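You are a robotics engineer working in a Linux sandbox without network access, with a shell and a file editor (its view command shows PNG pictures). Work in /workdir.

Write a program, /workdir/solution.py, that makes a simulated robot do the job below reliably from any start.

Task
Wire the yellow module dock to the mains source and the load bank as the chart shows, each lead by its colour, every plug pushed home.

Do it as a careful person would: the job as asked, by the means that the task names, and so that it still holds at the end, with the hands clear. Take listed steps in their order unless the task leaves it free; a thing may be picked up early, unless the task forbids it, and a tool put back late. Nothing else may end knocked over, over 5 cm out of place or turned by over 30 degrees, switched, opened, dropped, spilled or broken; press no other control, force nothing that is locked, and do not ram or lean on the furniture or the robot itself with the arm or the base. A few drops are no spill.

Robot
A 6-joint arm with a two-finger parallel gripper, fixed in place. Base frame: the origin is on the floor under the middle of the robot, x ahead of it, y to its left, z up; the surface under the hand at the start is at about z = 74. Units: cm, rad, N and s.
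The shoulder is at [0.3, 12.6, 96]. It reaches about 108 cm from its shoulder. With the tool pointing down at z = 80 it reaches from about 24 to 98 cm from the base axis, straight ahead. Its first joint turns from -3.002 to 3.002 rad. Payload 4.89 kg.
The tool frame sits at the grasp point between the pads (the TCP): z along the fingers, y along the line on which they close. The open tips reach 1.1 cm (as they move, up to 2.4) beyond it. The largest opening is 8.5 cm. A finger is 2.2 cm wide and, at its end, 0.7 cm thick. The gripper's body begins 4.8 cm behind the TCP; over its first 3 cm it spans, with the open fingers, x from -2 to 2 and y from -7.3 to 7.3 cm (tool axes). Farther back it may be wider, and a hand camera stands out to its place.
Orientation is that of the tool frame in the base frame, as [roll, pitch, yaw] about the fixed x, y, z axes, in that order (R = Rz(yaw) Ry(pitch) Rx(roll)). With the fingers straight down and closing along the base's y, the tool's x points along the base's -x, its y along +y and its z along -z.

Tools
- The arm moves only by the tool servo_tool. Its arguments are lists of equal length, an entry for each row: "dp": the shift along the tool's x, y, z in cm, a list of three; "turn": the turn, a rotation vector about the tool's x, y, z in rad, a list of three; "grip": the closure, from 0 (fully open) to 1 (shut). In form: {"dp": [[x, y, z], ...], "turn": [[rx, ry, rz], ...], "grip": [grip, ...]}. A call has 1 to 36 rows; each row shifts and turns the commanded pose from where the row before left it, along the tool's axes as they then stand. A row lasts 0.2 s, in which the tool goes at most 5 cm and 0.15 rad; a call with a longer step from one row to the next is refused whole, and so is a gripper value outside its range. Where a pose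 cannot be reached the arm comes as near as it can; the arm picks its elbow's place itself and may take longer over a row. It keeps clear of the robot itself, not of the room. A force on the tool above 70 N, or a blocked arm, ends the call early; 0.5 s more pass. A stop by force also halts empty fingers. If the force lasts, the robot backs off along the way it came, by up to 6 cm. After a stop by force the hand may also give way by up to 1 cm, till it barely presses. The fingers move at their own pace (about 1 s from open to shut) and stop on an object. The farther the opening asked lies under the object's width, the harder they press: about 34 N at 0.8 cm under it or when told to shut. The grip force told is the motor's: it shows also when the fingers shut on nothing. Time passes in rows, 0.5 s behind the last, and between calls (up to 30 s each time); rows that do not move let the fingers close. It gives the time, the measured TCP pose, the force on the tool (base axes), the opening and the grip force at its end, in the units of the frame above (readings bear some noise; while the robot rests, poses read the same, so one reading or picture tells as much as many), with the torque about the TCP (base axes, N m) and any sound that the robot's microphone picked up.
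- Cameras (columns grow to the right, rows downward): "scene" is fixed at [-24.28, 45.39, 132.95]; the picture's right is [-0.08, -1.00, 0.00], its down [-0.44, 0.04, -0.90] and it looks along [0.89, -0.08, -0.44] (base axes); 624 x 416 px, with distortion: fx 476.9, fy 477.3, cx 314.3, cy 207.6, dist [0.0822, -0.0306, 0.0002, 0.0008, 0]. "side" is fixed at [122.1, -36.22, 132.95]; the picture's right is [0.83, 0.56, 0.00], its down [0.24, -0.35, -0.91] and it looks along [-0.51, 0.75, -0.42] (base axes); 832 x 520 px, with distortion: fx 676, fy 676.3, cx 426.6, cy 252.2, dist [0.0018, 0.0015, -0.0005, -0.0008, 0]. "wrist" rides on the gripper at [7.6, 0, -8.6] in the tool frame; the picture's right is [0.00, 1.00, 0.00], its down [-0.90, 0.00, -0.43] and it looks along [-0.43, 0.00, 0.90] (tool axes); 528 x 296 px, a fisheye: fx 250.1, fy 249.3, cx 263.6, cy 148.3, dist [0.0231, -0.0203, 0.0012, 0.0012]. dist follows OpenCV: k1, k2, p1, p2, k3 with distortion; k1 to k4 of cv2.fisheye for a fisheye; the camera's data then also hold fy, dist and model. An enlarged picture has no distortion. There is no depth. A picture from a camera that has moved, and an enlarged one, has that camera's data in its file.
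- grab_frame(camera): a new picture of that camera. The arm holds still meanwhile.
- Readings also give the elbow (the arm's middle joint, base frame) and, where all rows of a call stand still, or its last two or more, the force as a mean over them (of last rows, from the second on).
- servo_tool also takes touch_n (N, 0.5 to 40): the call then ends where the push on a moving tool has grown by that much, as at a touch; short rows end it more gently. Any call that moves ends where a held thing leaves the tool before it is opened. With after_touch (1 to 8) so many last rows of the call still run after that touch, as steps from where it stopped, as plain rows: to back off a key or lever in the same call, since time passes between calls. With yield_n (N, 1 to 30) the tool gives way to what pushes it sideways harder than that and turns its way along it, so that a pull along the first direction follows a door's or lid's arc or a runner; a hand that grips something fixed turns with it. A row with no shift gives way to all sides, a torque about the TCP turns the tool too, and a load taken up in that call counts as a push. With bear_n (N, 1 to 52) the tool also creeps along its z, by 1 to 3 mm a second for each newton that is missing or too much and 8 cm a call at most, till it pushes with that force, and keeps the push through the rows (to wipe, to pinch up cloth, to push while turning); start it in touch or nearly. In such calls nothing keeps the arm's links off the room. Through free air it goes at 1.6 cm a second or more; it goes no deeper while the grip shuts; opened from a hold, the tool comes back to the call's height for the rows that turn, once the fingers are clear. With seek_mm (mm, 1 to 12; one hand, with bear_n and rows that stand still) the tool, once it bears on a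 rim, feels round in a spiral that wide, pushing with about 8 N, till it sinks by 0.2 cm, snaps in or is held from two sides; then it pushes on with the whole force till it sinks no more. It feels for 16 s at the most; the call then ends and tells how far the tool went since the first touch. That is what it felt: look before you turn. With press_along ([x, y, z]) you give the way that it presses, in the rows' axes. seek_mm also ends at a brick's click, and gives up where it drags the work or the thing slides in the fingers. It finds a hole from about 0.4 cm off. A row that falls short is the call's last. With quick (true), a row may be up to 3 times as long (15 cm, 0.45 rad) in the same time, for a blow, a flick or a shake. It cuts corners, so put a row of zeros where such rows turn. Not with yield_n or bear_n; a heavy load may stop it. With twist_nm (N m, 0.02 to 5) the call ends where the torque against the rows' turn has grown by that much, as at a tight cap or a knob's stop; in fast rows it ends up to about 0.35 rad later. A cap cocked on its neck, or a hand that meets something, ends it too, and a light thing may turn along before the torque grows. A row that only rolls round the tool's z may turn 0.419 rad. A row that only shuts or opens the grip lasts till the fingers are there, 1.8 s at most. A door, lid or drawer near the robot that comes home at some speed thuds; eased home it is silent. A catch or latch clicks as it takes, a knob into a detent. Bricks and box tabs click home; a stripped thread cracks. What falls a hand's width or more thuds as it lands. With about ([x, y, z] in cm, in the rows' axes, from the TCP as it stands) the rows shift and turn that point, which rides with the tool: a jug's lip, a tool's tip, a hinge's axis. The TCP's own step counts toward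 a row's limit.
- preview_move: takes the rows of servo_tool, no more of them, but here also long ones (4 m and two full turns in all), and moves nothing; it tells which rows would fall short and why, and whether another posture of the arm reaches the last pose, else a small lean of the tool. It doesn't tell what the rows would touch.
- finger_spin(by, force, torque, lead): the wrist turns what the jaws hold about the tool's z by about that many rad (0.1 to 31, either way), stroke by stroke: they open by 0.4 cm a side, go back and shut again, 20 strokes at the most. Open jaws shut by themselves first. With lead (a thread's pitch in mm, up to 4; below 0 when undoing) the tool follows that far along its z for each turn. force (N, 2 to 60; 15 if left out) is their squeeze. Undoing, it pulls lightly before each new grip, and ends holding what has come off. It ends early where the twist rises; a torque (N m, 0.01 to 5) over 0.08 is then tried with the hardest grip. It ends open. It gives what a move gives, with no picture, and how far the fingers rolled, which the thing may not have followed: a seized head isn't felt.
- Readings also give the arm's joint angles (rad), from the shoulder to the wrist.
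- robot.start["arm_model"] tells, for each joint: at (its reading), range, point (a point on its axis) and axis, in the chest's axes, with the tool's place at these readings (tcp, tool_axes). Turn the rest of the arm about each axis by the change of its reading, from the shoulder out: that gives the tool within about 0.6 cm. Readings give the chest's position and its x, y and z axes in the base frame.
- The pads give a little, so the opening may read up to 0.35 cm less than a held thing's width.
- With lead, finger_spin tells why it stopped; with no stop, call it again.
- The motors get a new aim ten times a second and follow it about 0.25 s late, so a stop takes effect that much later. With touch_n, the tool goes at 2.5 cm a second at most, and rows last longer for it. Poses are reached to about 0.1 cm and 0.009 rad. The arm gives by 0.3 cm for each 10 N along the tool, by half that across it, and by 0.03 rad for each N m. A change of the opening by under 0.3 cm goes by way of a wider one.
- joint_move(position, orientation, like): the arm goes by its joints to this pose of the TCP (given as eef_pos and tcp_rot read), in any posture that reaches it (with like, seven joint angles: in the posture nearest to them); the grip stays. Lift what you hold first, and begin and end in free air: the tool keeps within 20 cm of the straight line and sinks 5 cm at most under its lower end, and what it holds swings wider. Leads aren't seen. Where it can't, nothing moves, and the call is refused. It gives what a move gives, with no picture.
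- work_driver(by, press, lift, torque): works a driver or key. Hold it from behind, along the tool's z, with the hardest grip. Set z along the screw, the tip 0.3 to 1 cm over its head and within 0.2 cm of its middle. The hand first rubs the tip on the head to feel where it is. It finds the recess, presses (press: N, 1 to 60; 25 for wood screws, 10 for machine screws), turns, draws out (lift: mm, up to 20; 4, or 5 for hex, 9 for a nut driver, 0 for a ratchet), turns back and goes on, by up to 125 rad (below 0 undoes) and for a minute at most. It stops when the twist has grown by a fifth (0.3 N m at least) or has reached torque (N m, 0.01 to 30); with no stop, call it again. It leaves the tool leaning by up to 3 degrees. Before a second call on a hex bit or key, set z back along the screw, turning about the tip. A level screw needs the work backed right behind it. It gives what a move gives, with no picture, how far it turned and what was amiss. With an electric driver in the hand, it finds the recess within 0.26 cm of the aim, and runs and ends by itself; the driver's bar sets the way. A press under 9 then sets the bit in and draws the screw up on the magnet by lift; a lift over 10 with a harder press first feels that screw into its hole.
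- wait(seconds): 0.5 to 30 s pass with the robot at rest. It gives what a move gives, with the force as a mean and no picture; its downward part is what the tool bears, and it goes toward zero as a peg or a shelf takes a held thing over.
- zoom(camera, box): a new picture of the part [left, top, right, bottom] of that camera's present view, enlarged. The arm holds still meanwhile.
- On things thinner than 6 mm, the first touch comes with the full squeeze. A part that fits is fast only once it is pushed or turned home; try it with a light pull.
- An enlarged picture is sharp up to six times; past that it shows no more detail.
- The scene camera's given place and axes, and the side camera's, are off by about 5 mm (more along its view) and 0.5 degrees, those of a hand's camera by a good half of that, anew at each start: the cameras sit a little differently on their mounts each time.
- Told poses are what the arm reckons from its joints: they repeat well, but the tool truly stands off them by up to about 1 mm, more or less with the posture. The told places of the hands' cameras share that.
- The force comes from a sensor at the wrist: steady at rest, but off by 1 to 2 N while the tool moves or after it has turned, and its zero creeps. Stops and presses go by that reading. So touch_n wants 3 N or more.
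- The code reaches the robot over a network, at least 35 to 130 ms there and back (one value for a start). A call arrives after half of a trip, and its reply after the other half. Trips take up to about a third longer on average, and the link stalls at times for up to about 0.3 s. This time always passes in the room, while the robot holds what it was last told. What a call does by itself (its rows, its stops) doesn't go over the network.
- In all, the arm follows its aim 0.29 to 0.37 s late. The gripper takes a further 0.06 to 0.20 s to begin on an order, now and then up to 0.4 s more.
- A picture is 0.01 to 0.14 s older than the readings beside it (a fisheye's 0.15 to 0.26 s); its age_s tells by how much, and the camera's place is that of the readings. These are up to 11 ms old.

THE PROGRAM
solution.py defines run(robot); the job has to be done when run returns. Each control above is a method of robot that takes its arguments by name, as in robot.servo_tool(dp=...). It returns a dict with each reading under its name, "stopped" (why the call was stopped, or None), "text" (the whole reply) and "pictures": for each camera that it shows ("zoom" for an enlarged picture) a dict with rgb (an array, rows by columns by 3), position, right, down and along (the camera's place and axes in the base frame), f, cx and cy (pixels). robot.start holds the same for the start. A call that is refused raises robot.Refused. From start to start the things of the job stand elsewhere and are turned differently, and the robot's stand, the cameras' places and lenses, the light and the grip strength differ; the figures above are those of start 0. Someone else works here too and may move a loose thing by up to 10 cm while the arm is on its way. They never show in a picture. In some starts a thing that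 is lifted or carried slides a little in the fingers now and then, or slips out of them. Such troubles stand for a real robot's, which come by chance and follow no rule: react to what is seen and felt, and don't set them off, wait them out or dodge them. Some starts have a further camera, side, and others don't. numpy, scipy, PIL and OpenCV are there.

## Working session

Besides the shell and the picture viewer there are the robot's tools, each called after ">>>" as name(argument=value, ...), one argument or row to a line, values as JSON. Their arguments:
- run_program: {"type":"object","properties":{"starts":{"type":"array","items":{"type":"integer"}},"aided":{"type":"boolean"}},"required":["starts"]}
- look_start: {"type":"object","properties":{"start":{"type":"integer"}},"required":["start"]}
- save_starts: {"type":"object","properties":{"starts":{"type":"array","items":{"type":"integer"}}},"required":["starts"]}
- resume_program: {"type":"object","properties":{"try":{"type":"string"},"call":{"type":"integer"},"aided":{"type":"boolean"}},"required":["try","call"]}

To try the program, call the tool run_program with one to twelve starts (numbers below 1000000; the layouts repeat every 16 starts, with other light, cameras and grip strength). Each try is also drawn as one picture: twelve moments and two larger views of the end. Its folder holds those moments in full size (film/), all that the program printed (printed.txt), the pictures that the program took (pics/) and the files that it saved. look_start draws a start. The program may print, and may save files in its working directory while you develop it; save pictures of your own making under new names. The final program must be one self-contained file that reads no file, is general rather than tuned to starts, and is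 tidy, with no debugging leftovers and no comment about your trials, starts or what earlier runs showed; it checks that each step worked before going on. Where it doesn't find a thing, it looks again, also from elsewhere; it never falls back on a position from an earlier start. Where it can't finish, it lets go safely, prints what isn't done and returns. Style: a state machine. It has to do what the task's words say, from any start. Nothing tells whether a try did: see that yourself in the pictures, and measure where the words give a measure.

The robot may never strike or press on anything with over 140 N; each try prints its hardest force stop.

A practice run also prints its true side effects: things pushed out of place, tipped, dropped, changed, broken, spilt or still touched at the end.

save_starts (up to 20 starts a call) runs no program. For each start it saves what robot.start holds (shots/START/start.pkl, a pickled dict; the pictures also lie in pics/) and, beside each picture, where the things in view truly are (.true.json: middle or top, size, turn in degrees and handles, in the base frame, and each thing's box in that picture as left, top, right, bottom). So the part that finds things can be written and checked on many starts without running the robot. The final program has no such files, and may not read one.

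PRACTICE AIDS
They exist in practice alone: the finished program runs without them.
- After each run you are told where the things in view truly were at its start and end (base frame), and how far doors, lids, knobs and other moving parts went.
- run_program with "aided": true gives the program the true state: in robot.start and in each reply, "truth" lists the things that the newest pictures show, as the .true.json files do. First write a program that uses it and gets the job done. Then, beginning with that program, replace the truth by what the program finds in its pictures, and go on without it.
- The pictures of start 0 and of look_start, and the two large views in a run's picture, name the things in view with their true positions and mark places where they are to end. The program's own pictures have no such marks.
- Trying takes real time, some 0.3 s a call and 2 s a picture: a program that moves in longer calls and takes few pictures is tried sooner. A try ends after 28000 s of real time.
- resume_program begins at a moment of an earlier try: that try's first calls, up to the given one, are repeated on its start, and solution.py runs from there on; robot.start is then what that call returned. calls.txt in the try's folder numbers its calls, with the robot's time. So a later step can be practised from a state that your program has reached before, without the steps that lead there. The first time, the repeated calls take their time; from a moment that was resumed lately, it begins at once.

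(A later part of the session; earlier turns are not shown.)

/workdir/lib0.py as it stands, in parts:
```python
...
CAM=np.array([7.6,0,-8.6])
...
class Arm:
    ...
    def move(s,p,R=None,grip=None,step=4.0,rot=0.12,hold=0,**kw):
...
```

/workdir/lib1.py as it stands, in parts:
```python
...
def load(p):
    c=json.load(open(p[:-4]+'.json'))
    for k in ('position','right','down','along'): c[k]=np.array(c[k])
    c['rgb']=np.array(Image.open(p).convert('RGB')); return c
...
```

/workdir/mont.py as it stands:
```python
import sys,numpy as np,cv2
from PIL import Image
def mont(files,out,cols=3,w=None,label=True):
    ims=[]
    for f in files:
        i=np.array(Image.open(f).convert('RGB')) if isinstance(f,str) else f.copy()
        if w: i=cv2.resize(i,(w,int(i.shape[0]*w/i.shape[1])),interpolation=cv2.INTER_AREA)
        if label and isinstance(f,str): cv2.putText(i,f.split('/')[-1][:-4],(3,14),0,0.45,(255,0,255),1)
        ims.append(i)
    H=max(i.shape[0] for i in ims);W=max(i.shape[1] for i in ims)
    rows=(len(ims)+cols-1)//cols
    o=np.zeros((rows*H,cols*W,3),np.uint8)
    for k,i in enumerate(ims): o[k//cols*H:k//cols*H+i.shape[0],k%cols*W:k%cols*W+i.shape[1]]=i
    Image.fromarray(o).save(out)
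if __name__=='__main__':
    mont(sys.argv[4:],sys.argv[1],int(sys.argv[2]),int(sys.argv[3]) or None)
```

View /workdir/pics/a.png

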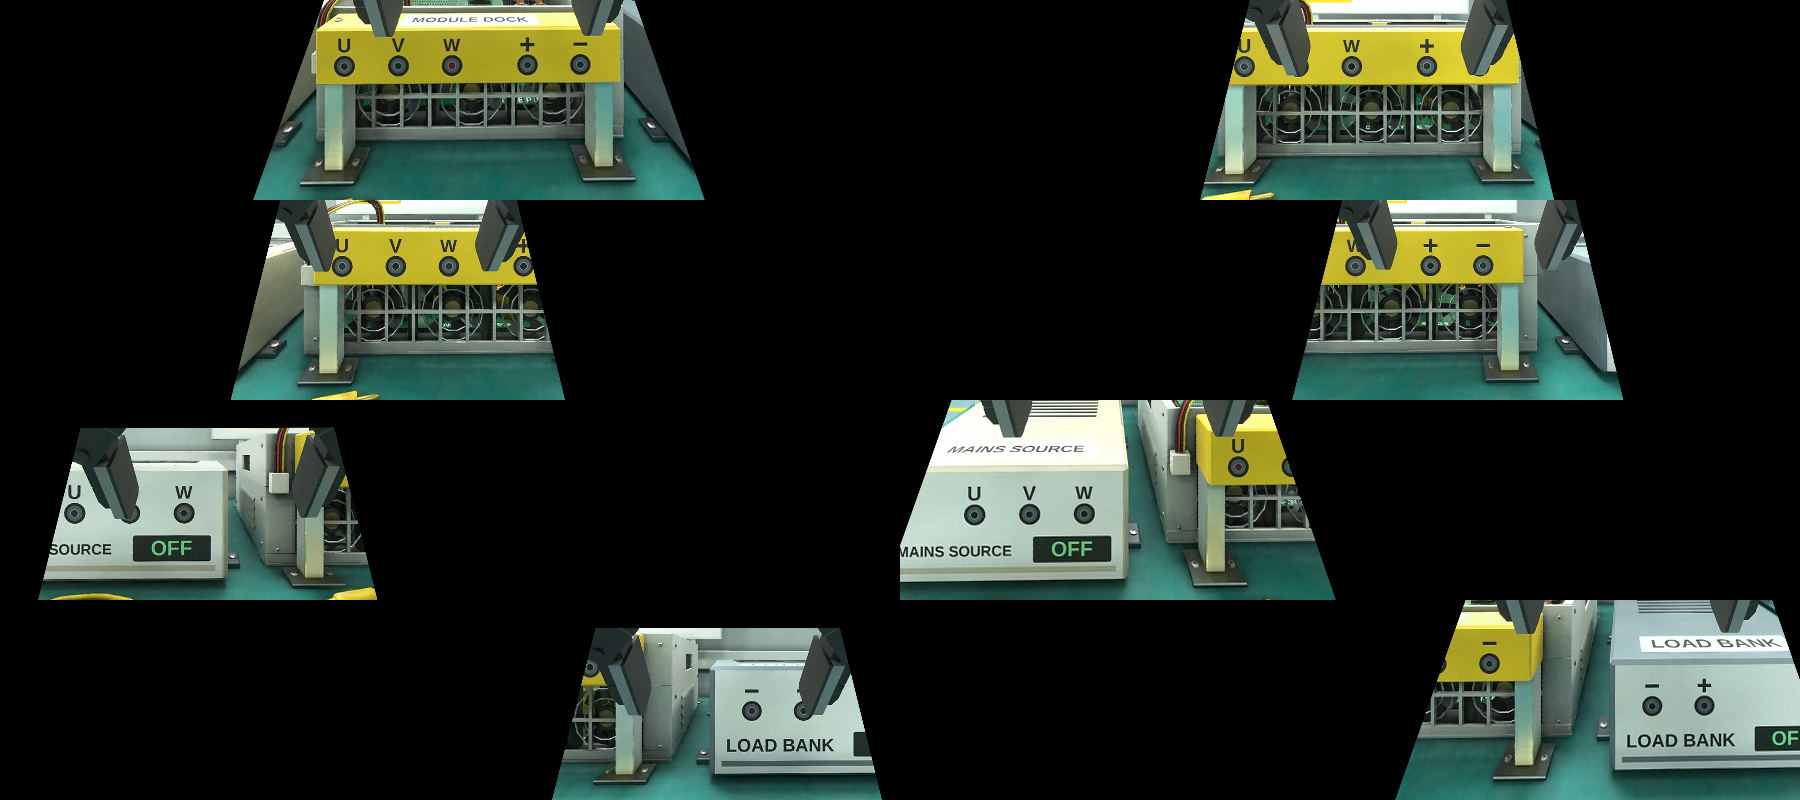

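```bash
cd /workdir; mkdir -p src; cat > src/a_geom.py <<'E'
import numpy as np
import cv2
from scipy.optimize import least_squares
from scipy.spatial.transform import Rotation

UP = np.array([0.0, 0.0, 1.0])


def unit(v):
    return v / np.linalg.norm(v, axis=-1, keepdims=True)


def wrap(angle):
    return (angle + np.pi) % (2 * np.pi) - np.pi


def level(heading):
    return np.array([np.cos(heading), np.sin(heading), 0.0])


def rotvec(v):
    return Rotation.from_rotvec(v).as_matrix()


def tool_axes(heading, lean=0.0, roll=0.0):
    """Fingers down, leaning their tips towards the heading and rolled about it."""
    ahead = level(heading)
    z = ahead * np.sin(lean) - UP * np.cos(lean)
    x = -ahead * np.cos(lean) - UP * np.sin(lean)
    return rotvec(ahead * roll) @ np.column_stack([x, np.cross(z, x), z])


class View:
    """A picture with its camera; axes holds right, down and along as columns."""

    def __init__(self, picture):
        self.rgb = picture["rgb"]
        self.told = (np.array(picture["position"], float),
                     Rotation.from_matrix(np.column_stack(
                         [picture[k] for k in ("right", "down", "along")])).as_matrix())
        self.position, self.axes = self.told
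        self.f = np.array([picture["f"], picture.get("fy", picture["f"])])
        self.centre = np.array([picture["cx"], picture["cy"]])
        self.dist = picture.get("dist")
        self.fisheye = picture.get("model") == "fisheye"

    def correct(self, mount):
        """Apply the mount's error: a shift and a turn in the camera's own axes."""
        position, axes = self.told
        self.position, self.axes = position + axes @ mount[:3], axes @ rotvec(mount[3:])
        return self

    def pixels(self, xy):
        if self.dist is not None:
            k, r2 = self.dist, np.minimum(np.sum(xy * xy, -1, keepdims=True), 1e4) + 1e-12
            if self.fisheye:
                t = np.arctan(np.sqrt(r2))
                xy = xy * t * (1 + k[0] * t**2 + k[1] * t**4 + k[2] * t**6 + k[3] * t**8) / np.sqrt(r2)
            else:
                r2 = np.minimum(r2, 1.0)
                xy = xy * (1 + k[0] * r2 + k[1] * r2**2)
        return xy * self.f + self.centre

    def project(self, points):
        q = (np.asarray(points) - self.position) @ self.axes
        return self.pixels(q[..., :2] / np.maximum(q[..., 2:], 1e-3))

    def rays(self, uv):
        xy = (np.asarray(uv) - self.centre) / self.f
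        return unit(np.concatenate([xy, np.ones_like(xy[..., :1])], -1) @ self.axes.T)

    def shows(self, points, margin=0):
        uv = self.project(points)
        return np.all((uv >= margin) & (uv <= np.array(self.rgb.shape[1::-1]) - 1 - margin), -1)

    def sample(self, points, image=None):
        image = self.rgb if image is None else image
        uv = np.clip(self.project(points), -9, 9999).astype(np.float32)
        flat = uv.reshape(-1, uv.shape[-2], 2)
        parts = [cv2.remap(image, flat[i:i + 30000], None, cv2.INTER_LINEAR)
                 for i in range(0, len(flat), 30000)]
        return np.concatenate(parts).reshape(uv.shape[:-1] + image.shape[2:])


def plane_grid(origin, across, down, half_across, half_down, step):
    a, b = np.meshgrid(np.arange(-half_across, half_across + 1e-6, step),
                       np.arange(-half_down, half_down + 1e-6, step))
    return origin + a[..., None] * across + b[..., None] * down
E
cat > t1.py <<'E'
exec(open('src/a_geom.py').read())
import pickle,time
from mont import mont
def find_dock(view, z):
    rgb=view.rgb.astype(np.float32)
    r,g,b=rgb[...,0],rgb[...,1],rgb[...,2]
    y=np.clip(((np.minimum(r,g)-b)/(np.maximum(r,g)+20)-0.2)/0.2,0,1).astype(np.float32)
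    s=np.linspace(-14,14,9)
    inner=np.array([[a,n,h] for a in s for n,h in [(0,-1),(0.3,2.5),(2.2,3.2)]])
    outer=np.array([[a,n,h] for a in s[1:-1] for n,h in [(0,-4.5),(7,4.5)]]+[[a,n,h] for a in (-19,19) for n,h in [(0,-1),(0.3,2.5),(2.2,3.2)]])
    pts=np.vstack([inner,outer]); w=np.r_[np.ones(len(inner))/len(inner),-np.ones(len(outer))/len(outer)]
    def score(c):
        co,si=np.cos(c[:,2:3]),np.sin(c[:,2:3])
        P=np.stack([c[:,0:1]+si*pts[:,0]+co*pts[:,1],c[:,1:2]-co*pts[:,0]+si*pts[:,1],z+pts[:,2]+0*co],-1)
        return view.sample(P,y)@w
    X,Y=np.meshgrid(np.arange(-110,110,2.),np.arange(-110,110,2.))
    P=np.stack([X,Y,0*X+z+1.5],-1)
    ok=(view.sample(P,cv2.dilate(y,np.ones((5,5))))>0.5)&(np.hypot(X,Y)<115)
    c=np.array([[x,yy,np.arctan2(yy,x)+d] for x,yy in zip(X[ok],Y[ok]) for d in np.arange(-1.3,1.31,0.1)])
    best=c[np.argmax(score(c))]
    y=cv2.GaussianBlur(y,(0,0),2)
    g=np.stack(np.meshgrid(*[np.linspace(-1,1,9)]*3),-1).reshape(-1,3)*[2,2,0.12]
    sc=score(best+g); k=sc>sc.max()-0.03
    return (best+g)[k].mean(0),sc.max()
if __name__=='__main__':
  for i in range(16):
    s=pickle.load(open(f'shots/{i}/start.pkl','rb'))
    t=time.time()
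    print(i,*[(lambda r:(np.round(r[0]*[1,1,57.3],1),round(float(r[1]),2)))(find_dock(View(s['pictures'][c]),86.1)) for c in ('scene','side','wrist')],round(time.time()-t,2))
E
python3 t1.py
```

```text
0 (array([66.1, 40.2, 42.3]), 0.83) (array([68.8, 37.1, 47.4]), 0.63) (array([67.4, 38.3, 47.3]), 0.63) 0.28
1 (array([63.4, 42.3, 48. ]), 0.74) (array([61.5, 45.8, 36.2]), 0.69) (array([ 46.3,  50.8, 122.3]), 0.41) 0.13
2 (array([66.7, 47. , 47.1]), 0.71) (array([67.9, 45.1, 49.2]), 0.88) (array([65.2, 46.9, 45. ]), 0.72) 0.2
3 (array([74.5, 47.3, 41.6]), 0.86) (array([74.4, 46.4, 52.1]), 0.73) (array([73.1, 45.5, 45.4]), 0.76) 0.17
4 (array([69.5, 42.1, 47.6]), 0.73) (array([70.4, 44.4, 41.5]), 0.8) (array([68.5, 43.8, 43.6]), 0.61) 0.17
5 (array([66.4, 39.8, 48.5]), 0.83) (array([66.3, 41.8, 40.1]), 0.76) (array([66.1, 40.4, 44.3]), 0.8) 0.19
6 (array([62.9, 42.6, 46.9]), 0.68) (array([63.1, 44.1, 42.7]), 0.87) (array([60.7, 45.4, 41.5]), 0.58) 0.26
7 (array([71.4, 40.3, 48.9]), 0.84) (array([70.2, 44.5, 44. ]), 0.64) (array([67.4, 44.1, 34.2]), 0.63) 0.32
8 (array([67.6, 50.8, 47.9]), 0.87) (array([59.7, 61. , 46.2]), 0.64) (array([61.9, 57.9, 45. ]), 0.51) 0.38
9 (array([66.3, 31.8, 46.6]), 0.68) (array([65.8, 32.9, 43.2]), 0.84) (array([65.2, 33.8, 45.3]), 0.48) 0.15
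10 (array([67.8, 51.4, 40.4]), 0.58) (array([71.1, 51.2, 46.5]), 0.91) (array([64.3, 56.4, 39.3]), 0.56) 0.2
11 (array([70.9, 49.6, 50.4]), 0.62) (array([69. , 50.6, 44.3]), 0.85) (array([69.3, 49.2, 44.7]), 0.71) 0.15
12 (array([73.9, 32.9, 48.4]), 0.83) (array([72.5, 33.5, 41. ]), 0.74) (array([72.4, 33.2, 44. ]), 0.72) 0.15
13 (array([76.6, 44.5, 48.3]), 0.65) (array([77.9, 44.1, 42.4]), 0.79) (array([75.6, 44.3, 44.2]), 0.68) 0.14
14 (array([62.4, 49.9, 41.3]), 0.71) (array([67.5, 45.4, 47.8]), 0.58) (array([ 49.3,  53.9, -29.4]), 0.41) 0.11
15 (array([74. , 39.3, 47.6]), 0.76) (array([73.4, 41.5, 39.5]), 0.78) (array([70.4, 41.9, 45.3]), 0.53) 0.12
```

```bash
cd /workdir; cat > t2lib.py <<'E'
SOCKET_R=1.0
def grey(rgb): return rgb.astype(np.float32)@np.array([0.4,0.5,0.1],np.float32)
def socket_map(view,origin,heading,ha,hd,step=0.1):
    right=level(heading-np.pi/2)
    G=plane_grid(origin,right,-UP,ha,hd,step)
    img=view.sample(G,grey(view.rgb))
    r=np.hypot(*np.meshgrid(*[np.arange(-14,15)*0.1]*2))
    t=np.interp(r,[0,0.3,0.4,0.65,0.78,0.92,1.08],[0.2,0.2,0.45,0.45,0.15,0.15,1]).astype(np.float32)
    m=cv2.matchTemplate(cv2.copyMakeBorder(img,14,14,14,14,cv2.BORDER_REPLICATE),t,cv2.TM_CCOEFF_NORMED)
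    m[~view.shows(G,8)]=0
    return G,m
def rim_centre(view,c,heading):
    right=level(heading-np.pi/2); g=grey(view.rgb)
    a=np.linspace(0,2*np.pi,48,endpoint=False); rr=np.arange(0.6,1.4,0.02)
    D=np.cos(a)[:,None]*right+np.sin(a)[:,None]*UP
    for it in range(2):
        P=c+D[:,None]*rr[:,None]
        if not view.shows(P).all(): return None
        pr=view.sample(P,g); d=np.gradient(cv2.GaussianBlur(pr,(0,0),sigmaX=1.5,sigmaY=0.01),axis=1)
        w=np.clip(d-0.5*d.max(1,keepdims=True),0,None)+1e-9; e=(w@rr)/w.sum(1)
        A=np.column_stack([a*0+1,np.cos(a),np.sin(a),np.cos(2*a),np.sin(2*a)])
        ok=np.ones(len(a),bool)
        for k in range(3):
            x=np.linalg.lstsq(A[ok],e[ok],rcond=None)[0]; res=np.abs(A@x-e); ok=res<max(0.03,2*np.median(res))
        c=c+x[1]*right+x[2]*UP
    if np.mean(res<0.04)<0.9: return None
    return c,x[0]
def find_row(view,origin,heading,offs,ha,hd):
    G,m=socket_map(view,origin,heading,ha+abs(offs).max(),hd)
    md=cv2.dilate(m,np.ones((7,5)))
    best=(-9,)
    W=m.shape[1]
    for sc in np.arange(0.85,1.16,0.025):
      for sl in np.arange(-0.12,0.121,0.03):
        tot=sum(np.roll(md,(-int(round(o*sc*sl*10)),-int(round(o*sc*10))),(0,1)) for o in offs)/len(offs)
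        tot[:,:int(abs(offs).max()*10)]=0; tot[:,W-int(abs(offs).max()*10):]=0
        j=np.unravel_index(tot.argmax(),tot.shape)
        if tot[j]>best[0]: best=(tot[j],j,sc,sl)
    _,j,sc,sl=best; out={}
    for k,o in enumerate(offs):
        v,u=j[0]+int(round(o*sc*sl*10)),j[1]+int(round(o*sc*10))
        win=m[max(v-4,0):v+5,max(u-4,0):u+5]
        if win.size==0 or win.max()<0.6: continue
        q=np.unravel_index(win.argmax(),win.shape)
        r=rim_centre(view,G[max(v-4,0)+q[0],max(u-4,0)+q[1]],heading)
        if r is not None: out[k]=(view.project(r[0]),r[1])
    return best[0],out
OFFS={'dock':np.array([-11.7,-6.4,-1.1,6.4,11.7]),'source':np.array([-5.3,0,5.3]),'load':np.array([-2.65,2.65])}
def adjust(obs,panels,mount,free=False):
    names=[n for n in panels if any(o[1]==n for o in obs)]
    def unpack(x):
        P={n:x[6+4*i:10+4*i] for i,n in enumerate(names)}
        off={};k=6+4*len(names)
        for n in names:
            off[n]=OFFS[n]+(x[k:k+len(OFFS[n])] if free else 0);k+=len(OFFS[n])
        return P,off
    def res(x):
        P,off=unpack(x); r=[]
        for v,n,k,uv in obs:
            v.correct(x[:6]); p=P[n][:3]+level(P[n][3]-np.pi/2)*off[n][k]
            r.append((v.project(p)-uv)/v.f*np.linalg.norm(p-v.position)/0.04)
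        r.append(x[:3]/0.3);r.append(x[3:6]/0.006)
        for n in names: r.append((P[n]-panels[n])/[5,5,2,0.1])
        if free: r.append(x[6+4*len(names):]/0.5)
        return np.concatenate(r)
    x0=np.concatenate([mount]+[panels[n] for n in names]+([np.zeros(len(OFFS[n])) for n in names] if free else []))
    s=least_squares(res,x0,loss='soft_l1',x_scale='jac')
    P,off=unpack(s.x); rr=res(s.x)[:2*len(obs)]*0.04
    return s.x[:6],{**panels,**P},off,rr
E
cat > solution.py <<E
$(cat src/a_geom.py)
$(sed -n '/^def find_dock/,/^if __name/p' t1.py | head -n -1)
$(cat t2lib.py)
$(sed -n '/^CAM/p;/^class Arm/,/return r$/p' lib0.py | sed 's/Rot\./Rotation./g')
E
cat >> solution.py <<'E'
def run(robot):
    np.set_printoptions(precision=3,suppress=True,linewidth=200)
    a=Arm(robot)
    (x,y,h),sc=find_dock(View(robot.start['pictures']['scene']),86.1)
    panels={'dock':np.array([x,y,86.1,h])}; mount=np.zeros(6); obs=[]
    def look(n,dh,lean,dist):
        nonlocal mount,panels
        P=panels[n]; R=tool_axes(P[3]+dh,lean); look=R@np.array([-0.43,0,0.9])
        a.move(P[:3]-look*dist-R@CAM,R,hold=2)
        v=View(robot.zoom(camera='wrist',box=[132,74,396,222])['pictures']['zoom']).correct(mount)
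        first=not any(o[1]==n for o in obs)
        sc,out=find_row(v,P[:3],P[3],OFFS[n],6 if first else 2,5 if first else 3)
        for k,(uv,r) in out.items(): obs.append((v,n,k,uv))
        mount,panels,off,rr=adjust(obs,panels,mount)
        print(n,round(float(sc),2),{k:round(float(o[1]),3) for k,o in out.items()},panels[n],mount,rr.std().round(3))
    look('dock',0,0.3,32);look('dock',0,0.7,26);look('dock',0.6,0.3,28);look('dock',-0.6,0.3,28)
    D=panels['dock'];right=level(D[3]-np.pi/2)
    panels['source']=np.r_[D[:3]-33.2*right-4.6*UP,D[3]];panels['load']=np.r_[D[:3]+31.7*right-4.2*UP,D[3]]
    look('source',0,0.35,28);look('source',0.6,0.3,24);look('source',-0.4,0.4,24)
    look('dock',0,0.3,28)
    look('load',0,0.35,28);look('load',-0.6,0.3,24);look('load',0.4,0.4,24)
    mount,panels,off,rr=adjust(obs,panels,mount,True)
    D=panels['dock'];right=level(D[3]-np.pi/2)
    print('RESULT',D*[1,1,1,57.3],mount,rr.std().round(3),abs(rr).max().round(3))
    for n in panels:
        d=panels[n][:3]-D[:3]; print('REL',n,np.array([d@right,d@level(D[3]),d[2],(panels[n][3]-D[3])*57.3]),np.diff(off[n]))
E
```

```text
(no output)
```

>>> run_program(
  starts=[0,1,8,10,12,13],
)

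```text
start 0: the program ran to its end; ended at 32 s after 22 calls; force stops 0; side effects: none; picture: runs/005_start0/film.png
truly, at the start (base frame, cm): yellow power lead middle [42.4, 56.1, 74.3]; yellow test plug middle [52.5, 42.9, 74.7], turned -131.0 degrees; yellow test plug middle [55.6, 46.2, 74.7], turned -121.0 degrees; green power lead middle [35.2, 38.4, 74.3]; green test plug middle [43.9, 24.0, 74.7], turned -143.0 degrees; green test plug middle [47.3, 26.7, 74.7], turned -142.0 degrees; red power lead middle [39.0, 41.5, 74.7]; red test plug middle [49.9, 29.4, 74.7], turned -143.0 degrees; red test plug middle [53.7, 33.3, 74.7], turned -119.0 degrees; brown power lead middle [77.7, 15.7, 74.3]; brown test plug middle [63.7, 25.2, 74.7], turned -133.0 degrees; brown test plug middle [66.6, 28.1, 74.7], turned -132.0 degrees; blue power lead middle [76.3, 11.5, 74.5]; blue test plug middle [60.3, 15.8, 74.7], turned 67.0 degrees; blue test plug middle [61.3, 19.5, 74.7], turned 63.0 degrees
truly, at the end (base frame, cm): yellow power lead middle [42.4, 56.1, 74.3]; yellow test plug middle [52.5, 42.9, 74.7], turned -131.0 degrees; yellow test plug middle [55.6, 46.2, 74.7], turned -121.0 degrees; green power lead middle [35.2, 38.4, 74.3]; green test plug middle [43.9, 24.0, 74.7], turned -143.0 degrees; green test plug middle [47.3, 26.7, 74.7], turned -142.0 degrees; red power lead middle [39.0, 41.5, 74.7]; red test plug middle [49.9, 29.4, 74.7], turned -143.0 degrees; red test plug middle [53.7, 33.3, 74.7], turned -119.0 degrees; brown power lead middle [77.7, 15.7, 74.3]; brown test plug middle [63.7, 25.2, 74.7], turned -133.0 degrees; brown test plug middle [66.6, 28.1, 74.7], turned -132.0 degrees; blue power lead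 middle [76.3, 11.5, 74.5]; blue test plug middle [60.3, 15.8, 74.7], turned 67.0 degrees; blue test plug middle [61.3, 19.5, 74.7], turned 63.0 degrees
dock 0.94 {0: 1.081, 1: 1.062, 2: 1.044, 3: 1.022, 4: 1.0} [66.208 39.648 86.862  0.783] [ 0.002 -0.01   0.012  0.    -0.001 -0.   ] 0.004
dock 0.95 {0: 1.029, 1: 1.029, 2: 1.029, 3: 1.029, 4: 1.028} [66.444 39.912 86.819  0.786] [ 0.004  0.196  0.261 -0.001  0.001 -0.002] 0.006
dock 0.91 {0: 1.005, 1: 1.006, 2: 1.012, 3: 1.013, 4: 1.014} [66.03  40.058 86.573  0.785] [ 0.35  -0.07   0.207  0.001  0.002 -0.002] 0.017
dock 0.96 {0: 1.027, 1: 1.026, 2: 1.027, 3: 1.02, 4: 1.024} [66.072 40.012 86.473  0.785] [ 0.306 -0.231  0.256 -0.002  0.001 -0.002] 0.017
source 0.97 {0: 1.017, 1: 1.018, 2: 1.018} [42.533 63.589 81.849  0.785] [ 0.306 -0.231  0.257 -0.002  0.001 -0.002] 0.016
source 0.97 {0: 1.005, 1: 1.012, 2: 1.011} [42.5   63.578 81.85   0.784] [ 0.267 -0.273  0.257 -0.002  0.003 -0.002] 0.019
source 0.96 {0: 1.012, 1: 1.012, 2: 1.008} [42.49  63.554 81.856  0.785] [ 0.312 -0.287  0.252 -0.003  0.001 -0.002] 0.022
dock 0.96 {0: 1.028, 1: 1.03, 2: 1.028, 3: 1.029, 4: 1.029} [66.063 40.005 86.446  0.785] [ 0.308 -0.282  0.25  -0.002  0.002 -0.002] 0.021
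load 0.98 {0: 1.01, 1: 1.015} [88.592 17.443 81.882  0.785] [ 0.308 -0.282  0.25  -0.002  0.002 -0.002] 0.02
load 0.98 {0: 1.003, 1: 1.006} [88.61  17.458 81.855  0.786] [ 0.311 -0.286  0.25  -0.002  0.001 -0.002] 0.02
load 0.97 {0: 1.003, 1: 1.009} [88.604 17.459 81.861  0.785] [ 0.309 -0.291  0.248 -0.003  0.002 -0.002] 0.02
RESULT [66.06  40.012 86.407 44.938] [ 0.316 -0.303 -0.178 -0.002  0.001 -0.001] 0.011 0.045
REL dock [0. 0. 0. 0.] [5.405 5.382 7.633 5.38 ]
REL source [-33.313  -0.103  -4.536   0.002] [5.346 5.347]
REL load [31.889  0.021 -4.567  0.001] [5.372]

start 1: the program ran to its end; ended at 32 s after 22 calls; force stops 0; side effects: none; picture: runs/005_start1/film.png
truly, at the start (base frame, cm): yellow power lead middle [43.6, 61.1, 74.3]; yellow test plug middle [49.3, 45.4, 74.7], turned -154.0 degrees; yellow test plug middle [53.2, 47.2, 74.7], turned 28.0 degrees; green power lead middle [31.6, 50.6, 74.3]; green test plug middle [36.0, 34.4, 74.7], turned -158.0 degrees; green test plug middle [39.9, 36.1, 74.7], turned -158.0 degrees; red power lead middle [43.3, 49.1, 74.4]; red test plug middle [52.5, 35.1, 74.7], turned -135.0 degrees; red test plug middle [55.5, 38.2, 74.7], turned 46.0 degrees; brown power lead middle [68.5, 17.1, 74.7]; brown test plug middle [63.6, 33.2, 74.7], turned -168.0 degrees; brown test plug middle [67.9, 33.8, 74.7], turned -168.0 degrees; blue power lead middle [60.7, 18.7, 74.4]; blue test plug middle [44.9, 24.3, 74.7], turned -116.0 degrees; blue test plug middle [46.8, 28.2, 74.7], turned -116.0 degrees
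truly, at the end (base frame, cm): yellow power lead middle [43.6, 61.1, 74.3]; yellow test plug middle [49.3, 45.4, 74.7], turned -154.0 degrees; yellow test plug middle [53.2, 47.2, 74.7], turned 28.0 degrees; green power lead middle [31.6, 50.6, 74.3]; green test plug middle [36.0, 34.4, 74.7], turned -158.0 degrees; green test plug middle [39.9, 36.1, 74.7], turned -158.0 degrees; red power lead middle [43.3, 49.1, 74.4]; red test plug middle [52.5, 35.1, 74.7], turned -135.0 degrees; red test plug middle [55.5, 38.2, 74.7], turned 46.0 degrees; brown power lead middle [68.5, 17.1, 74.7]; brown test plug middle [63.6, 33.2, 74.7], turned -168.0 degrees; brown test plug middle [67.9, 33.8, 74.7], turned -168.0 degrees; blue power lead middle [60.7, 18.7, 74.4]; blue test plug middle [44.9, 24.3, 74.7], turned -116.0 degrees; blue test plug middle [46.8, 28.2, 74.7], turned -116.0 degrees
dock 0.95 {0: 0.993, 1: 1.012, 2: 1.03, 3: 1.057, 4: 1.078} [61.907 42.978 87.118  0.791] [-0.005 -0.013  0.016  0.     0.001  0.   ] 0.004
dock 0.97 {0: 1.016, 1: 1.019, 2: 1.019, 3: 1.022, 4: 1.022} [62.487 43.811 86.672  0.793] [ 0.003  0.376  1.006 -0.002  0.004  0.   ] 0.01
dock 0.97 {0: 1.001, 1: 1.002, 2: 1.004, 3: 1.011, 4: 1.014} [62.281 43.711 86.486  0.793] [0.08  0.197 0.915 0.002 0.004 0.   ] 0.018
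dock 0.98 {0: 1.007, 1: 1.005, 2: 1.003, 3: 0.997, 4: 0.998} [62.424 43.703 86.393  0.79 ] [-0.041  0.036  1.023 -0.003  0.003  0.002] 0.026
source 0.98 {0: 0.992, 1: 0.993, 2: 0.993} [38.887 67.25  81.759  0.79 ] [-0.041  0.036  1.023 -0.003  0.003  0.002] 0.024
source 0.98 {0: 0.987, 1: 0.993, 2: 0.997} [38.875 67.249 81.749  0.79 ] [-0.069  0.02   1.02  -0.003  0.004  0.002] 0.024
source 0.98 {0: 0.996, 1: 0.995, 2: 0.992} [38.878 67.232 81.756  0.79 ] [-0.049  0.004  1.011 -0.003  0.003  0.002] 0.024
dock 0.98 {0: 1.011, 1: 1.011, 2: 1.01, 3: 1.012, 4: 1.012} [62.421 43.687 86.397  0.79 ] [-0.044  0.028  0.993 -0.003  0.003  0.002] 0.023
load 0.98 {0: 0.997, 1: 1.003} [84.972 21.173 81.813  0.79 ] [-0.044  0.029  0.993 -0.003  0.003  0.002] 0.023
load 0.98 {0: 0.985, 1: 0.988} [85.004 21.204 81.766  0.79 ] [-0.042  0.027  0.993 -0.003  0.003  0.002] 0.022
load 0.98 {0: 0.988, 1: 0.997} [85.014 21.206 81.749  0.789] [-0.042  0.029  0.994 -0.003  0.003  0.002] 0.022
RESULT [62.423 43.697 86.342 45.094] [-0.011  0.04   0.078 -0.002  0.002  0.004] 0.01 0.027
REL dock [0. 0. 0. 0.] [5.507 5.482 7.773 5.48 ]
REL source [-33.282   0.009  -4.568   0.061] [5.471 5.473]
REL load [31.887  0.011 -4.628 -0.013] [5.5]

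start 8: the program ran to its end; ended at 33 s after 22 calls; force stops 0; side effects: none; picture: runs/005_start8/film.png
truly, at the start (base frame, cm): yellow power lead middle [47.5, 70.5, 74.5]; yellow test plug middle [55.5, 56.9, 74.7], turned -160.0 degrees; yellow test plug middle [59.5, 58.5, 74.8], turned 4.0 degrees; green power lead middle [29.4, 54.9, 74.3]; green test plug middle [40.1, 41.9, 74.7], turned -133.0 degrees; green test plug middle [43.0, 45.1, 74.7], turned -134.0 degrees; red power lead middle [45.3, 61.8, 74.3]; red test plug middle [50.9, 46.0, 74.7], turned -155.0 degrees; red test plug middle [54.8, 47.9, 74.7], turned 28.0 degrees; brown power lead middle [82.0, 30.4, 74.3]; brown test plug middle [71.0, 40.6, 74.7], turned -116.0 degrees; brown test plug middle [72.9, 44.5, 74.7], turned -119.0 degrees; blue power lead middle [69.0, 17.5, 74.3]; blue test plug middle [60.4, 31.9, 74.7], turned 24.0 degrees; blue test plug middle [64.3, 33.6, 74.7], turned 24.0 degrees
truly, at the end (base frame, cm): yellow power lead middle [47.5, 70.5, 74.5]; yellow test plug middle [55.5, 56.9, 74.7], turned -160.0 degrees; yellow test plug middle [59.5, 58.5, 74.8], turned 4.0 degrees; green power lead middle [29.4, 54.9, 74.3]; green test plug middle [40.1, 41.9, 74.7], turned -133.0 degrees; green test plug middle [43.0, 45.1, 74.7], turned -134.0 degrees; red power lead middle [45.3, 61.8, 74.3]; red test plug middle [50.9, 46.0, 74.7], turned -155.0 degrees; red test plug middle [54.8, 47.9, 74.7], turned 28.0 degrees; brown power lead middle [82.0, 30.4, 74.3]; brown test plug middle [71.0, 40.6, 74.7], turned -116.0 degrees; brown test plug middle [72.9, 44.5, 74.7], turned -119.0 degrees; blue power lead middle [69.0, 17.5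, 74.3]; blue test plug middle [60.4, 31.9, 74.7], turned 24.0 degrees; blue test plug middle [64.3, 33.6, 74.7], turned 24.0 degrees
dock 0.93 {0: 0.941, 1: 0.959, 2: 0.972, 3: 0.998, 4: 1.016} [65.88  53.664 86.894  0.789] [-0.01  -0.013  0.01   0.    -0.    -0.001] 0.003
dock 0.96 {0: 1.024, 1: 1.024, 2: 1.023, 3: 1.024, 4: 1.024} [66.101 54.479 86.94   0.798] [-0.004  0.517  0.479 -0.002  0.01  -0.005] 0.023
dock 0.96 {0: 1.022, 1: 1.024, 2: 1.026, 3: 1.03, 4: 1.031} [65.854 54.222 86.661  0.799] [ 0.057  0.289  0.321  0.005  0.008 -0.006] 0.029
dock 0.96 {0: 1.012, 1: 1.011, 2: 1.013, 3: 1.006, 4: 1.008} [66.092 54.154 86.404  0.791] [-0.109 -0.081  0.511 -0.002  0.005 -0.001] 0.041
source 0.98 {0: 1.004, 1: 1.005, 2: 1.003} [42.529 77.73  81.799  0.789] [-0.109 -0.081  0.511 -0.002  0.005 -0.001] 0.038
source 0.97 {0: 1.005, 1: 1.007, 2: 1.007} [42.525 77.743 81.781  0.788] [-0.12  -0.11   0.515 -0.003  0.005 -0.001] 0.036
source 0.97 {0: 1.009, 1: 1.007, 2: 1.005} [42.527 77.733 81.781  0.79 ] [-0.099 -0.119  0.505 -0.003  0.004 -0.001] 0.036
dock 0.96 {0: 1.027, 1: 1.025, 2: 1.025, 3: 1.027, 4: 1.028} [66.079 54.156 86.394  0.791] [-0.087 -0.116  0.503 -0.003  0.004 -0.001] 0.037
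load 0.97 {0: 1.017, 1: 1.022} [88.591 31.602 81.862  0.79 ] [-0.087 -0.116  0.502 -0.003  0.004 -0.001] 0.036
load 0.96 {0: 1.0, 1: 1.002} [88.56  31.567 81.894  0.792] [-0.074 -0.115  0.498 -0.003  0.003 -0.001] 0.036
load 0.97 {0: 0.996, 1: 1.003} [88.629 31.596 81.814  0.79 ] [-0.053 -0.106  0.497 -0.002  0.003 -0.001] 0.036
RESULT [66.077 54.167 86.318 45.177] [-0.006 -0.071 -0.454  0.001  0.001 -0.   ] 0.013 0.04
REL dock [0. 0. 0. 0.] [5.516 5.491 7.788 5.492]
REL source [-33.318   0.085  -4.557  -0.014] [5.481 5.482]
REL load [31.913 -0.12  -4.558  0.015] [5.494]

start 10: the program ran to its end; ended at 31 s after 22 calls; force stops 0; side effects: none; picture: runs/005_start10/film.png
truly, at the start (base frame, cm): yellow power lead middle [49.6, 63.9, 74.4]; yellow test plug middle [61.5, 51.8, 74.7], turned 53.0 degrees; yellow test plug middle [63.5, 55.2, 74.7], turned 53.0 degrees; green power lead middle [35.7, 40.4, 71.9]; green test plug middle [50.3, 32.8, 74.7], turned -106.0 degrees; green test plug middle [51.3, 37.0, 74.7], turned -104.0 degrees; red power lead middle [45.5, 58.3, 74.3]; red test plug middle [55.0, 44.5, 74.7], turned -135.0 degrees; red test plug middle [58.2, 47.1, 74.7], turned 45.0 degrees; brown power lead middle [74.9, 21.3, 74.6]; brown test plug middle [68.0, 37.2, 74.7], turned -161.0 degrees; brown test plug middle [72.4, 37.1, 74.7], turned 27.0 degrees; blue power lead middle [71.6, 25.6, 74.6]; blue test plug middle [56.3, 30.0, 74.7], turned 70.0 degrees; blue test plug middle [55.9, 32.9, 74.7], turned 65.0 degrees
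truly, at the end (base frame, cm): yellow power lead middle [49.6, 63.9, 74.4]; yellow test plug middle [61.5, 51.8, 74.7], turned 53.0 degrees; yellow test plug middle [63.5, 55.2, 74.7], turned 53.0 degrees; green power lead middle [35.7, 40.4, 71.9]; green test plug middle [50.3, 32.8, 74.7], turned -106.0 degrees; green test plug middle [51.3, 37.0, 74.7], turned -104.0 degrees; red power lead middle [45.5, 58.3, 74.3]; red test plug middle [55.0, 44.5, 74.7], turned -135.0 degrees; red test plug middle [58.2, 47.1, 74.7], turned 45.0 degrees; brown power lead middle [74.9, 21.3, 74.6]; brown test plug middle [68.0, 37.2, 74.7], turned -161.0 degrees; brown test plug middle [72.4, 37.1, 74.7], turned 27.0 degrees; blue power lead middle [71.6, 25.6, 74.6]; blue test plug middle [56.3, 30.0, 74.7], turned 70.0 degrees; blue test plug middle [55.9, 32.9, 74.7], turned 65.0 degrees
dock 0.92 {0: 1.064, 1: 1.03, 2: 0.998, 3: 0.957, 4: 0.929} [69.38  50.228 87.262  0.789] [ 0.007 -0.016  0.016  0.    -0.    -0.   ] 0.003
dock 0.96 {0: 1.026, 1: 1.026, 2: 1.025, 3: 1.026, 4: 1.024} [70.06  50.663 86.941  0.786] [ 0.006  0.308  0.78  -0.001 -0.003  0.002] 0.007
dock 0.95 {0: 0.992, 1: 0.993, 2: 0.994, 3: 1.0, 4: 1.0} [69.636 50.824 86.688  0.783] [ 0.351  0.093  0.722  0.002 -0.002  0.003] 0.017
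dock 0.97 {0: 1.017, 1: 1.016, 2: 1.012, 3: 1.006, 4: 1.007} [69.682 50.74  86.54   0.786] [ 0.275 -0.09   0.766  0.001 -0.001  0.002] 0.025
source 0.98 {0: 1.007, 1: 1.008, 2: 1.008} [46.146 74.326 81.975  0.785] [ 0.275 -0.09   0.766  0.001 -0.001  0.002] 0.023
source 0.97 {0: 1.0, 1: 1.004, 2: 1.005} [46.131 74.296 81.967  0.784] [ 0.218 -0.066  0.751  0.002  0.     0.002] 0.027
source 0.97 {0: 1.006, 1: 1.003, 2: 1.0} [46.13  74.328 81.89   0.788] [ 0.24  -0.063  0.755  0.002 -0.     0.001] 0.028
dock 0.98 {0: 1.022, 1: 1.023, 2: 1.021, 3: 1.021, 4: 1.019} [69.679 50.734 86.536  0.787] [ 0.246 -0.05   0.746  0.003 -0.     0.001] 0.027
load 0.99 {0: 1.005, 1: 1.01} [92.224 28.157 81.976  0.788] [ 0.246 -0.05   0.746  0.003 -0.     0.001] 0.026
load 0.97 {0: 0.994, 1: 0.996} [92.218 28.151 81.973  0.79 ] [ 0.254 -0.046  0.744  0.003 -0.001  0.001] 0.025
load 0.97 {0: 0.997, 1: 1.003} [92.232 28.151 81.939  0.788] [ 0.246 -0.045  0.746  0.003 -0.     0.001] 0.025
RESULT [69.678 50.73  86.452 45.103] [ 0.207 -0.033 -0.099  0.005  0.001  0.001] 0.013 0.055
REL dock [0. 0. 0. 0.] [5.5   5.472 7.75  5.459]
REL source [-33.328   0.068  -4.6     0.011] [5.471 5.464]
REL load [31.926 -0.099 -4.564  0.044] [5.465]

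start 12: the program ran to its end; ended at 33 s after 22 calls; force stops 0; side effects: none; picture: runs/005_start12/film.png
truly, at the start (base frame, cm): yellow power lead middle [54.1, 38.7, 74.6]; yellow test plug middle [69.1, 28.7, 74.7], turned -118.0 degrees; yellow test plug middle [69.2, 35.3, 74.7], turned 55.0 degrees; green power lead middle [34.2, 46.2, 74.3]; green test plug middle [41.9, 31.3, 74.7], turned -146.0 degrees; green test plug middle [45.5, 33.7, 74.7], turned -146.0 degrees; red power lead middle [51.4, 41.6, 74.3]; red test plug middle [58.5, 25.8, 74.7], turned -144.0 degrees; red test plug middle [61.8, 29.3, 74.8], turned -85.0 degrees; brown power lead middle [79.2, 4.4, 74.3]; brown test plug middle [70.4, 18.7, 74.7], turned -156.0 degrees; brown test plug middle [74.3, 20.5, 74.7], turned -156.0 degrees; blue power lead middle [66.5, 0.7, 74.3]; blue test plug middle [56.2, 14.1, 74.7], turned 30.0 degrees; blue test plug middle [60.0, 16.2, 74.7], turned 30.0 degrees
truly, at the end (base frame, cm): yellow power lead middle [54.1, 38.7, 74.6]; yellow test plug middle [69.1, 28.7, 74.7], turned -118.0 degrees; yellow test plug middle [69.2, 35.3, 74.7], turned 55.0 degrees; green power lead middle [34.2, 46.2, 74.3]; green test plug middle [41.9, 31.3, 74.7], turned -146.0 degrees; green test plug middle [45.5, 33.7, 74.7], turned -146.0 degrees; red power lead middle [51.4, 41.6, 74.3]; red test plug middle [58.5, 25.8, 74.7], turned -144.0 degrees; red test plug middle [61.8, 29.3, 74.8], turned -85.0 degrees; brown power lead middle [79.2, 4.4, 74.3]; brown test plug middle [70.4, 18.7, 74.7], turned -156.0 degrees; brown test plug middle [74.3, 20.5, 74.7], turned -156.0 degrees; blue power lead middle [66.5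, 0.7, 74.3]; blue test plug middle [56.2, 14.1, 74.7], turned 30.0 degrees; blue test plug middle [60.0, 16.2, 74.7], turned 30.0 degrees
dock 0.88 {0: 1.03, 1: 1.053, 2: 1.08, 3: 1.117, 4: 1.147} [72.419 32.227 87.099  0.785] [-0.002 -0.01   0.018  0.    -0.001 -0.001] 0.003
dock 0.97 {0: 1.022, 1: 1.023, 2: 1.023, 3: 1.023, 4: 1.024} [73.17  33.119 86.651  0.785] [-0.007  0.479  1.111 -0.002  0.    -0.001] 0.007
dock 0.98 {0: 1.006, 1: 1.006, 2: 1.008, 3: 1.013, 4: 1.015} [72.897 33.037 86.444  0.787] [ 0.107  0.264  1.017  0.001  0.001 -0.002] 0.018
dock 0.97 {0: 1.015, 1: 1.014, 2: 1.012, 3: 1.007, 4: 1.01} [72.971 33.055 86.426  0.785] [ 0.058  0.198  1.061 -0.002  0.001 -0.001] 0.022
source 0.98 {0: 1.005, 1: 1.005, 2: 1.004} [49.441 56.645 81.768  0.785] [ 0.058  0.198  1.061 -0.002  0.001 -0.001] 0.02
source 0.98 {0: 0.992, 1: 0.997, 2: 1.0} [49.408 56.646 81.775  0.784] [ 0.035  0.149  1.064 -0.003  0.002 -0.001] 0.022
source 0.98 {0: 1.0, 1: 0.998, 2: 0.997} [49.417 56.641 81.769  0.786] [ 0.044  0.135  1.057 -0.003  0.001 -0.001] 0.022
dock 0.98 {0: 1.018, 1: 1.017, 2: 1.016, 3: 1.016, 4: 1.016} [72.958 33.053 86.404  0.786] [ 0.04   0.133  1.06  -0.003  0.001 -0.001] 0.022
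load 0.97 {0: 0.999, 1: 1.004} [95.469 10.467 81.83   0.786] [ 0.041  0.134  1.06  -0.003  0.001 -0.001] 0.021
load 0.98 {0: 0.99, 1: 0.991} [95.486 10.485 81.794  0.787] [ 0.049  0.141  1.057 -0.003  0.001 -0.001] 0.021
load 0.98 {0: 0.991, 1: 1.0} [95.496 10.488 81.773  0.786] [ 0.047  0.142  1.058 -0.003  0.001 -0.001] 0.021
RESULT [72.96  33.057 86.384 44.945] [ 0.045  0.164  0.02  -0.002  0.001 -0.   ] 0.009 0.024
REL dock [0. 0. 0. 0.] [5.524 5.501 7.8   5.5  ]
REL source [-33.309  -0.031  -4.593   0.003] [5.493 5.494]
REL load [31.913  0.004 -4.617  0.003] [5.515]

start 13: the program ran to its end; ended at 33 s after 22 calls; force stops 0; side effects: none; picture: runs/005_start13/film.png
truly, at the start (base frame, cm): yellow power lead middle [59.8, 54.8, 74.3]; yellow test plug middle [68.5, 40.5, 74.7], turned -142.0 degrees; yellow test plug middle [71.9, 43.1, 74.7], turned 41.0 degrees; green power lead middle [40.9, 40.7, 74.3]; green test plug middle [53.8, 30.0, 74.7], turned -122.0 degrees; green test plug middle [56.1, 33.6, 74.7], turned -122.0 degrees; red power lead middle [52.3, 50.2, 74.3]; red test plug middle [61.3, 36.0, 74.7], turned -141.0 degrees; red test plug middle [64.7, 38.8, 74.7], turned 40.0 degrees; brown power lead middle [82.5, 10.2, 74.4]; brown test plug middle [78.5, 26.4, 74.7], turned -172.0 degrees; brown test plug middle [82.9, 27.1, 74.7], turned -173.0 degrees; blue power lead middle [74.0, 12.6, 74.4]; blue test plug middle [60.9, 23.3, 74.7], turned -135.0 degrees; blue test plug middle [64.1, 26.1, 74.7], turned -135.0 degrees
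truly, at the end (base frame, cm): yellow power lead middle [59.8, 54.8, 74.3]; yellow test plug middle [68.5, 40.5, 74.7], turned -142.0 degrees; yellow test plug middle [71.9, 43.1, 74.7], turned 41.0 degrees; green power lead middle [40.9, 40.7, 74.3]; green test plug middle [53.8, 30.0, 74.7], turned -122.0 degrees; green test plug middle [56.1, 33.6, 74.7], turned -122.0 degrees; red power lead middle [52.3, 50.2, 74.3]; red test plug middle [61.3, 36.0, 74.7], turned -141.0 degrees; red test plug middle [64.7, 38.8, 74.7], turned 40.0 degrees; brown power lead middle [82.5, 10.2, 74.4]; brown test plug middle [78.5, 26.4, 74.7], turned -172.0 degrees; brown test plug middle [82.9, 27.1, 74.7], turned -173.0 degrees; blue power lead middle [74.0, 12.6, 74.4]; blue test plug middle [60.9, 23.3, 74.7], turned -135.0 degrees; blue test plug middle [64.1, 26.1, 74.7], turned -135.0 degrees
dock 0.88 {0: 1.046, 1: 1.068, 2: 1.091, 3: 1.126, 4: 1.153} [76.272 42.774 87.493  0.792] [ 0.003 -0.014  0.022  0.     0.002  0.001] 0.006
dock 0.96 {0: 1.026, 1: 1.029, 2: 1.029, 3: 1.032, 4: 1.034} [76.986 43.551 86.736  0.787] [ 0.002  0.23   1.271 -0.001  0.001  0.006] 0.006
dock 0.97 {0: 0.995, 1: 0.996, 2: 0.998, 3: 1.005, 4: 1.007} [76.686 43.738 86.675  0.786] [ 0.258  0.118  1.217 -0.002  0.004  0.006] 0.013
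dock 0.98 {0: 1.019, 1: 1.017, 2: 1.013, 3: 1.008, 4: 1.01} [76.693 43.707 86.624  0.787] [ 0.258  0.055  1.223 -0.002  0.003  0.005] 0.013
source 0.96 {0: 1.004, 1: 1.004, 2: 1.004} [53.126 67.313 81.99   0.787] [ 0.258  0.055  1.223 -0.002  0.003  0.005] 0.012
source 0.97 {0: 0.994, 1: 0.999, 2: 0.999} [53.134 67.339 81.954  0.786] [ 0.236  0.029  1.223 -0.003  0.004  0.005] 0.014
source 0.97 {0: 1.007, 1: 1.006, 2: 1.004} [53.125 67.326 81.954  0.786] [ 0.271  0.024  1.221 -0.003  0.003  0.005] 0.015
dock 0.98 {0: 1.019, 1: 1.019, 2: 1.018, 3: 1.018, 4: 1.018} [76.683 43.707 86.613  0.787] [ 0.271  0.035  1.212 -0.002  0.003  0.005] 0.014
load 0.97 {0: 1.002, 1: 1.008} [99.235 21.189 82.009  0.788] [ 0.271  0.036  1.211 -0.002  0.003  0.005] 0.014
load 0.97 {0: 0.992, 1: 0.995} [99.232 21.166 82.033  0.79 ] [ 0.273  0.012  1.216 -0.003  0.003  0.006] 0.014
load 0.98 {0: 0.993, 1: 1.003} [99.258 21.168 81.976  0.788] [ 0.263  0.019  1.219 -0.002  0.003  0.006] 0.016
RESULT [76.675 43.706 86.536 45.168] [ 0.226  0.007  0.36  -0.001  0.005  0.005] 0.011 0.027
REL dock [0. 0. 0. 0.] [5.492 5.468 7.756 5.469]
REL source [-33.341   0.124  -4.624  -0.052] [5.475 5.474]
REL load [31.911 -0.071 -4.607  0.022] [5.474]
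```

```bash
cd /workdir; cat > t3.py <<'E'
exec(open('src/a_geom.py').read()); exec(open('t2lib.py').read())
import glob,lib1
np.set_printoptions(precision=3,suppress=True,linewidth=200)
OFFS.update({'dock':np.array([-12.15,-6.65,-1.15,6.65,12.15]),'source':np.array([-5.5,0,5.5]),'load':np.array([-2.75,2.75])})
D0={0:[66.06,40.01,86.4],1:[62.42,43.7,86.34],8:[66.08,54.17,86.3],10:[69.68,50.73,86.45],12:[72.96,33.06,86.4],13:[76.68,43.7,86.5]}
for s,D in D0.items():
    D=np.array(D);h=np.pi/4;right=level(h-np.pi/2)
    panels={'dock':np.r_[D,h],'source':np.r_[D-33.3*right-4.6*UP,h],'load':np.r_[D+31.9*right-4.6*UP,h]}
    obs=[]
    for p,n in zip(sorted(glob.glob(f'runs/005_start{s}/pics/*zoom.png')),['dock']*4+['source']*3+['dock']+['load']*3):
        v=View(lib1.load(p)); sc,out=find_row(v,panels[n][:3],h,OFFS[n],2,2)
        obs+=[(v,n,k,o[0]) for k,o in out.items()]
    m,P,off,rr=adjust(obs,panels,np.zeros(6))
    print(s,m,P['dock'],P['source'][2],P['load'][2],rr.std())
    for fs in (0.99,1.0,1.01,1.02,0.98):
        for o in obs: o[0].f0=getattr(o[0],'f0',o[0].f); o[0].f=o[0].f0*fs
        m,P,off,rr=adjust(obs,panels,np.zeros(6)); print('    ',fs,m,rr.std().round(4))
E
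python3 t3.py
```

```text
0 [ 0.321 -0.373 -0.75  -0.002  0.001 -0.002] [66.055 39.997 86.341  0.786] 81.77618859541771 81.76076012887253 0.010964390805954348
     0.99 [ 0.315 -0.38  -0.47  -0.002  0.002 -0.002] 0.0127
     1.0 [ 0.321 -0.373 -0.75  -0.002  0.001 -0.002] 0.011
     1.01 [ 0.325 -0.365 -1.032 -0.003  0.001 -0.002] 0.0111
     1.02 [ 0.326 -0.356 -1.314 -0.003  0.001 -0.002] 0.013
     0.98 [ 0.31  -0.383 -0.193 -0.002  0.002 -0.002] 0.0158
1 [ 0.008  0.03   0.006 -0.002  0.001  0.003] [62.431 43.685 86.331  0.788] 81.75256481899403 81.70625087378323 0.01101522303692052
     0.99 [ 0.014  0.021  0.276 -0.001  0.001  0.003] 0.0122
     1.0 [ 0.008  0.03   0.006 -0.002  0.001  0.003] 0.011
     1.01 [-0.001  0.039 -0.265 -0.002  0.001  0.003] 0.0118
     1.02 [-0.01   0.053 -0.54  -0.002  0.002  0.003] 0.0141
     0.98 [ 0.019  0.008  0.549 -0.001  0.001  0.003] 0.0151
8 [ 0.01  -0.082 -0.479  0.    -0.    -0.001] [66.085 54.154 86.312  0.789] 81.7413870183136 81.74930028026853 0.013548207330183706
     0.99 [ 0.03  -0.084 -0.205  0.001 -0.001 -0.   ] 0.015
     1.0 [ 0.01  -0.082 -0.479  0.    -0.    -0.001] 0.0135
     1.01 [-0.008 -0.078 -0.757 -0.     0.001 -0.001] 0.0139
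     1.02 [-0.022 -0.073 -1.034 -0.     0.001 -0.001] 0.0158
     0.98 [ 0.05  -0.081  0.064  0.001 -0.002 -0.   ] 0.0179
10 [ 0.21  -0.034 -0.235  0.006  0.001 -0.   ] [69.687 50.718 86.433  0.789] 81.83256347702613 81.86853364208069 0.014055064627470788
     0.99 [ 0.198 -0.036  0.035  0.006  0.001 -0.001] 0.0148
     1.0 [ 0.21  -0.034 -0.235  0.006  0.001 -0.   ] 0.0141
     1.01 [ 0.222 -0.026 -0.511  0.005  0.001 -0.   ] 0.0149
     1.02 [ 0.231 -0.014 -0.788  0.005  0.    -0.   ] 0.017
     0.98 [ 0.189 -0.036  0.304  0.007  0.002 -0.001] 0.017
12 [ 0.058  0.159  0.038 -0.002  0.    -0.001] [72.97  33.045 86.383  0.785] 81.77976830493444 81.76772312606433 0.010018097284522912
     0.99 [ 0.062  0.145  0.308 -0.002  0.    -0.001] 0.0113
     1.0 [ 0.058  0.159  0.038 -0.002  0.    -0.001] 0.01
     1.01 [ 0.058  0.17  -0.23  -0.002  0.001 -0.001] 0.0108
     1.02 [ 0.06   0.187 -0.503 -0.002  0.    -0.001] 0.0131
     0.98 [ 0.067  0.126  0.581 -0.002  0.    -0.001] 0.0142
13 [ 0.237  0.007  0.229 -0.001  0.004  0.004] [76.683 43.698 86.525  0.789] 81.90819878621524 81.92039827795148 0.011417999086868262
     0.99 [ 0.234 -0.009  0.501 -0.001  0.004  0.004] 0.0119
     1.0 [ 0.237  0.007  0.229 -0.001  0.004  0.004] 0.0114
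     1.01 [ 0.242  0.018 -0.039 -0.001  0.004  0.004] 0.0126
     1.02 [ 0.249  0.029 -0.307 -0.002  0.004  0.004] 0.015
     0.98 [ 0.234 -0.025  0.773 -0.001  0.004  0.004] 0.014
```

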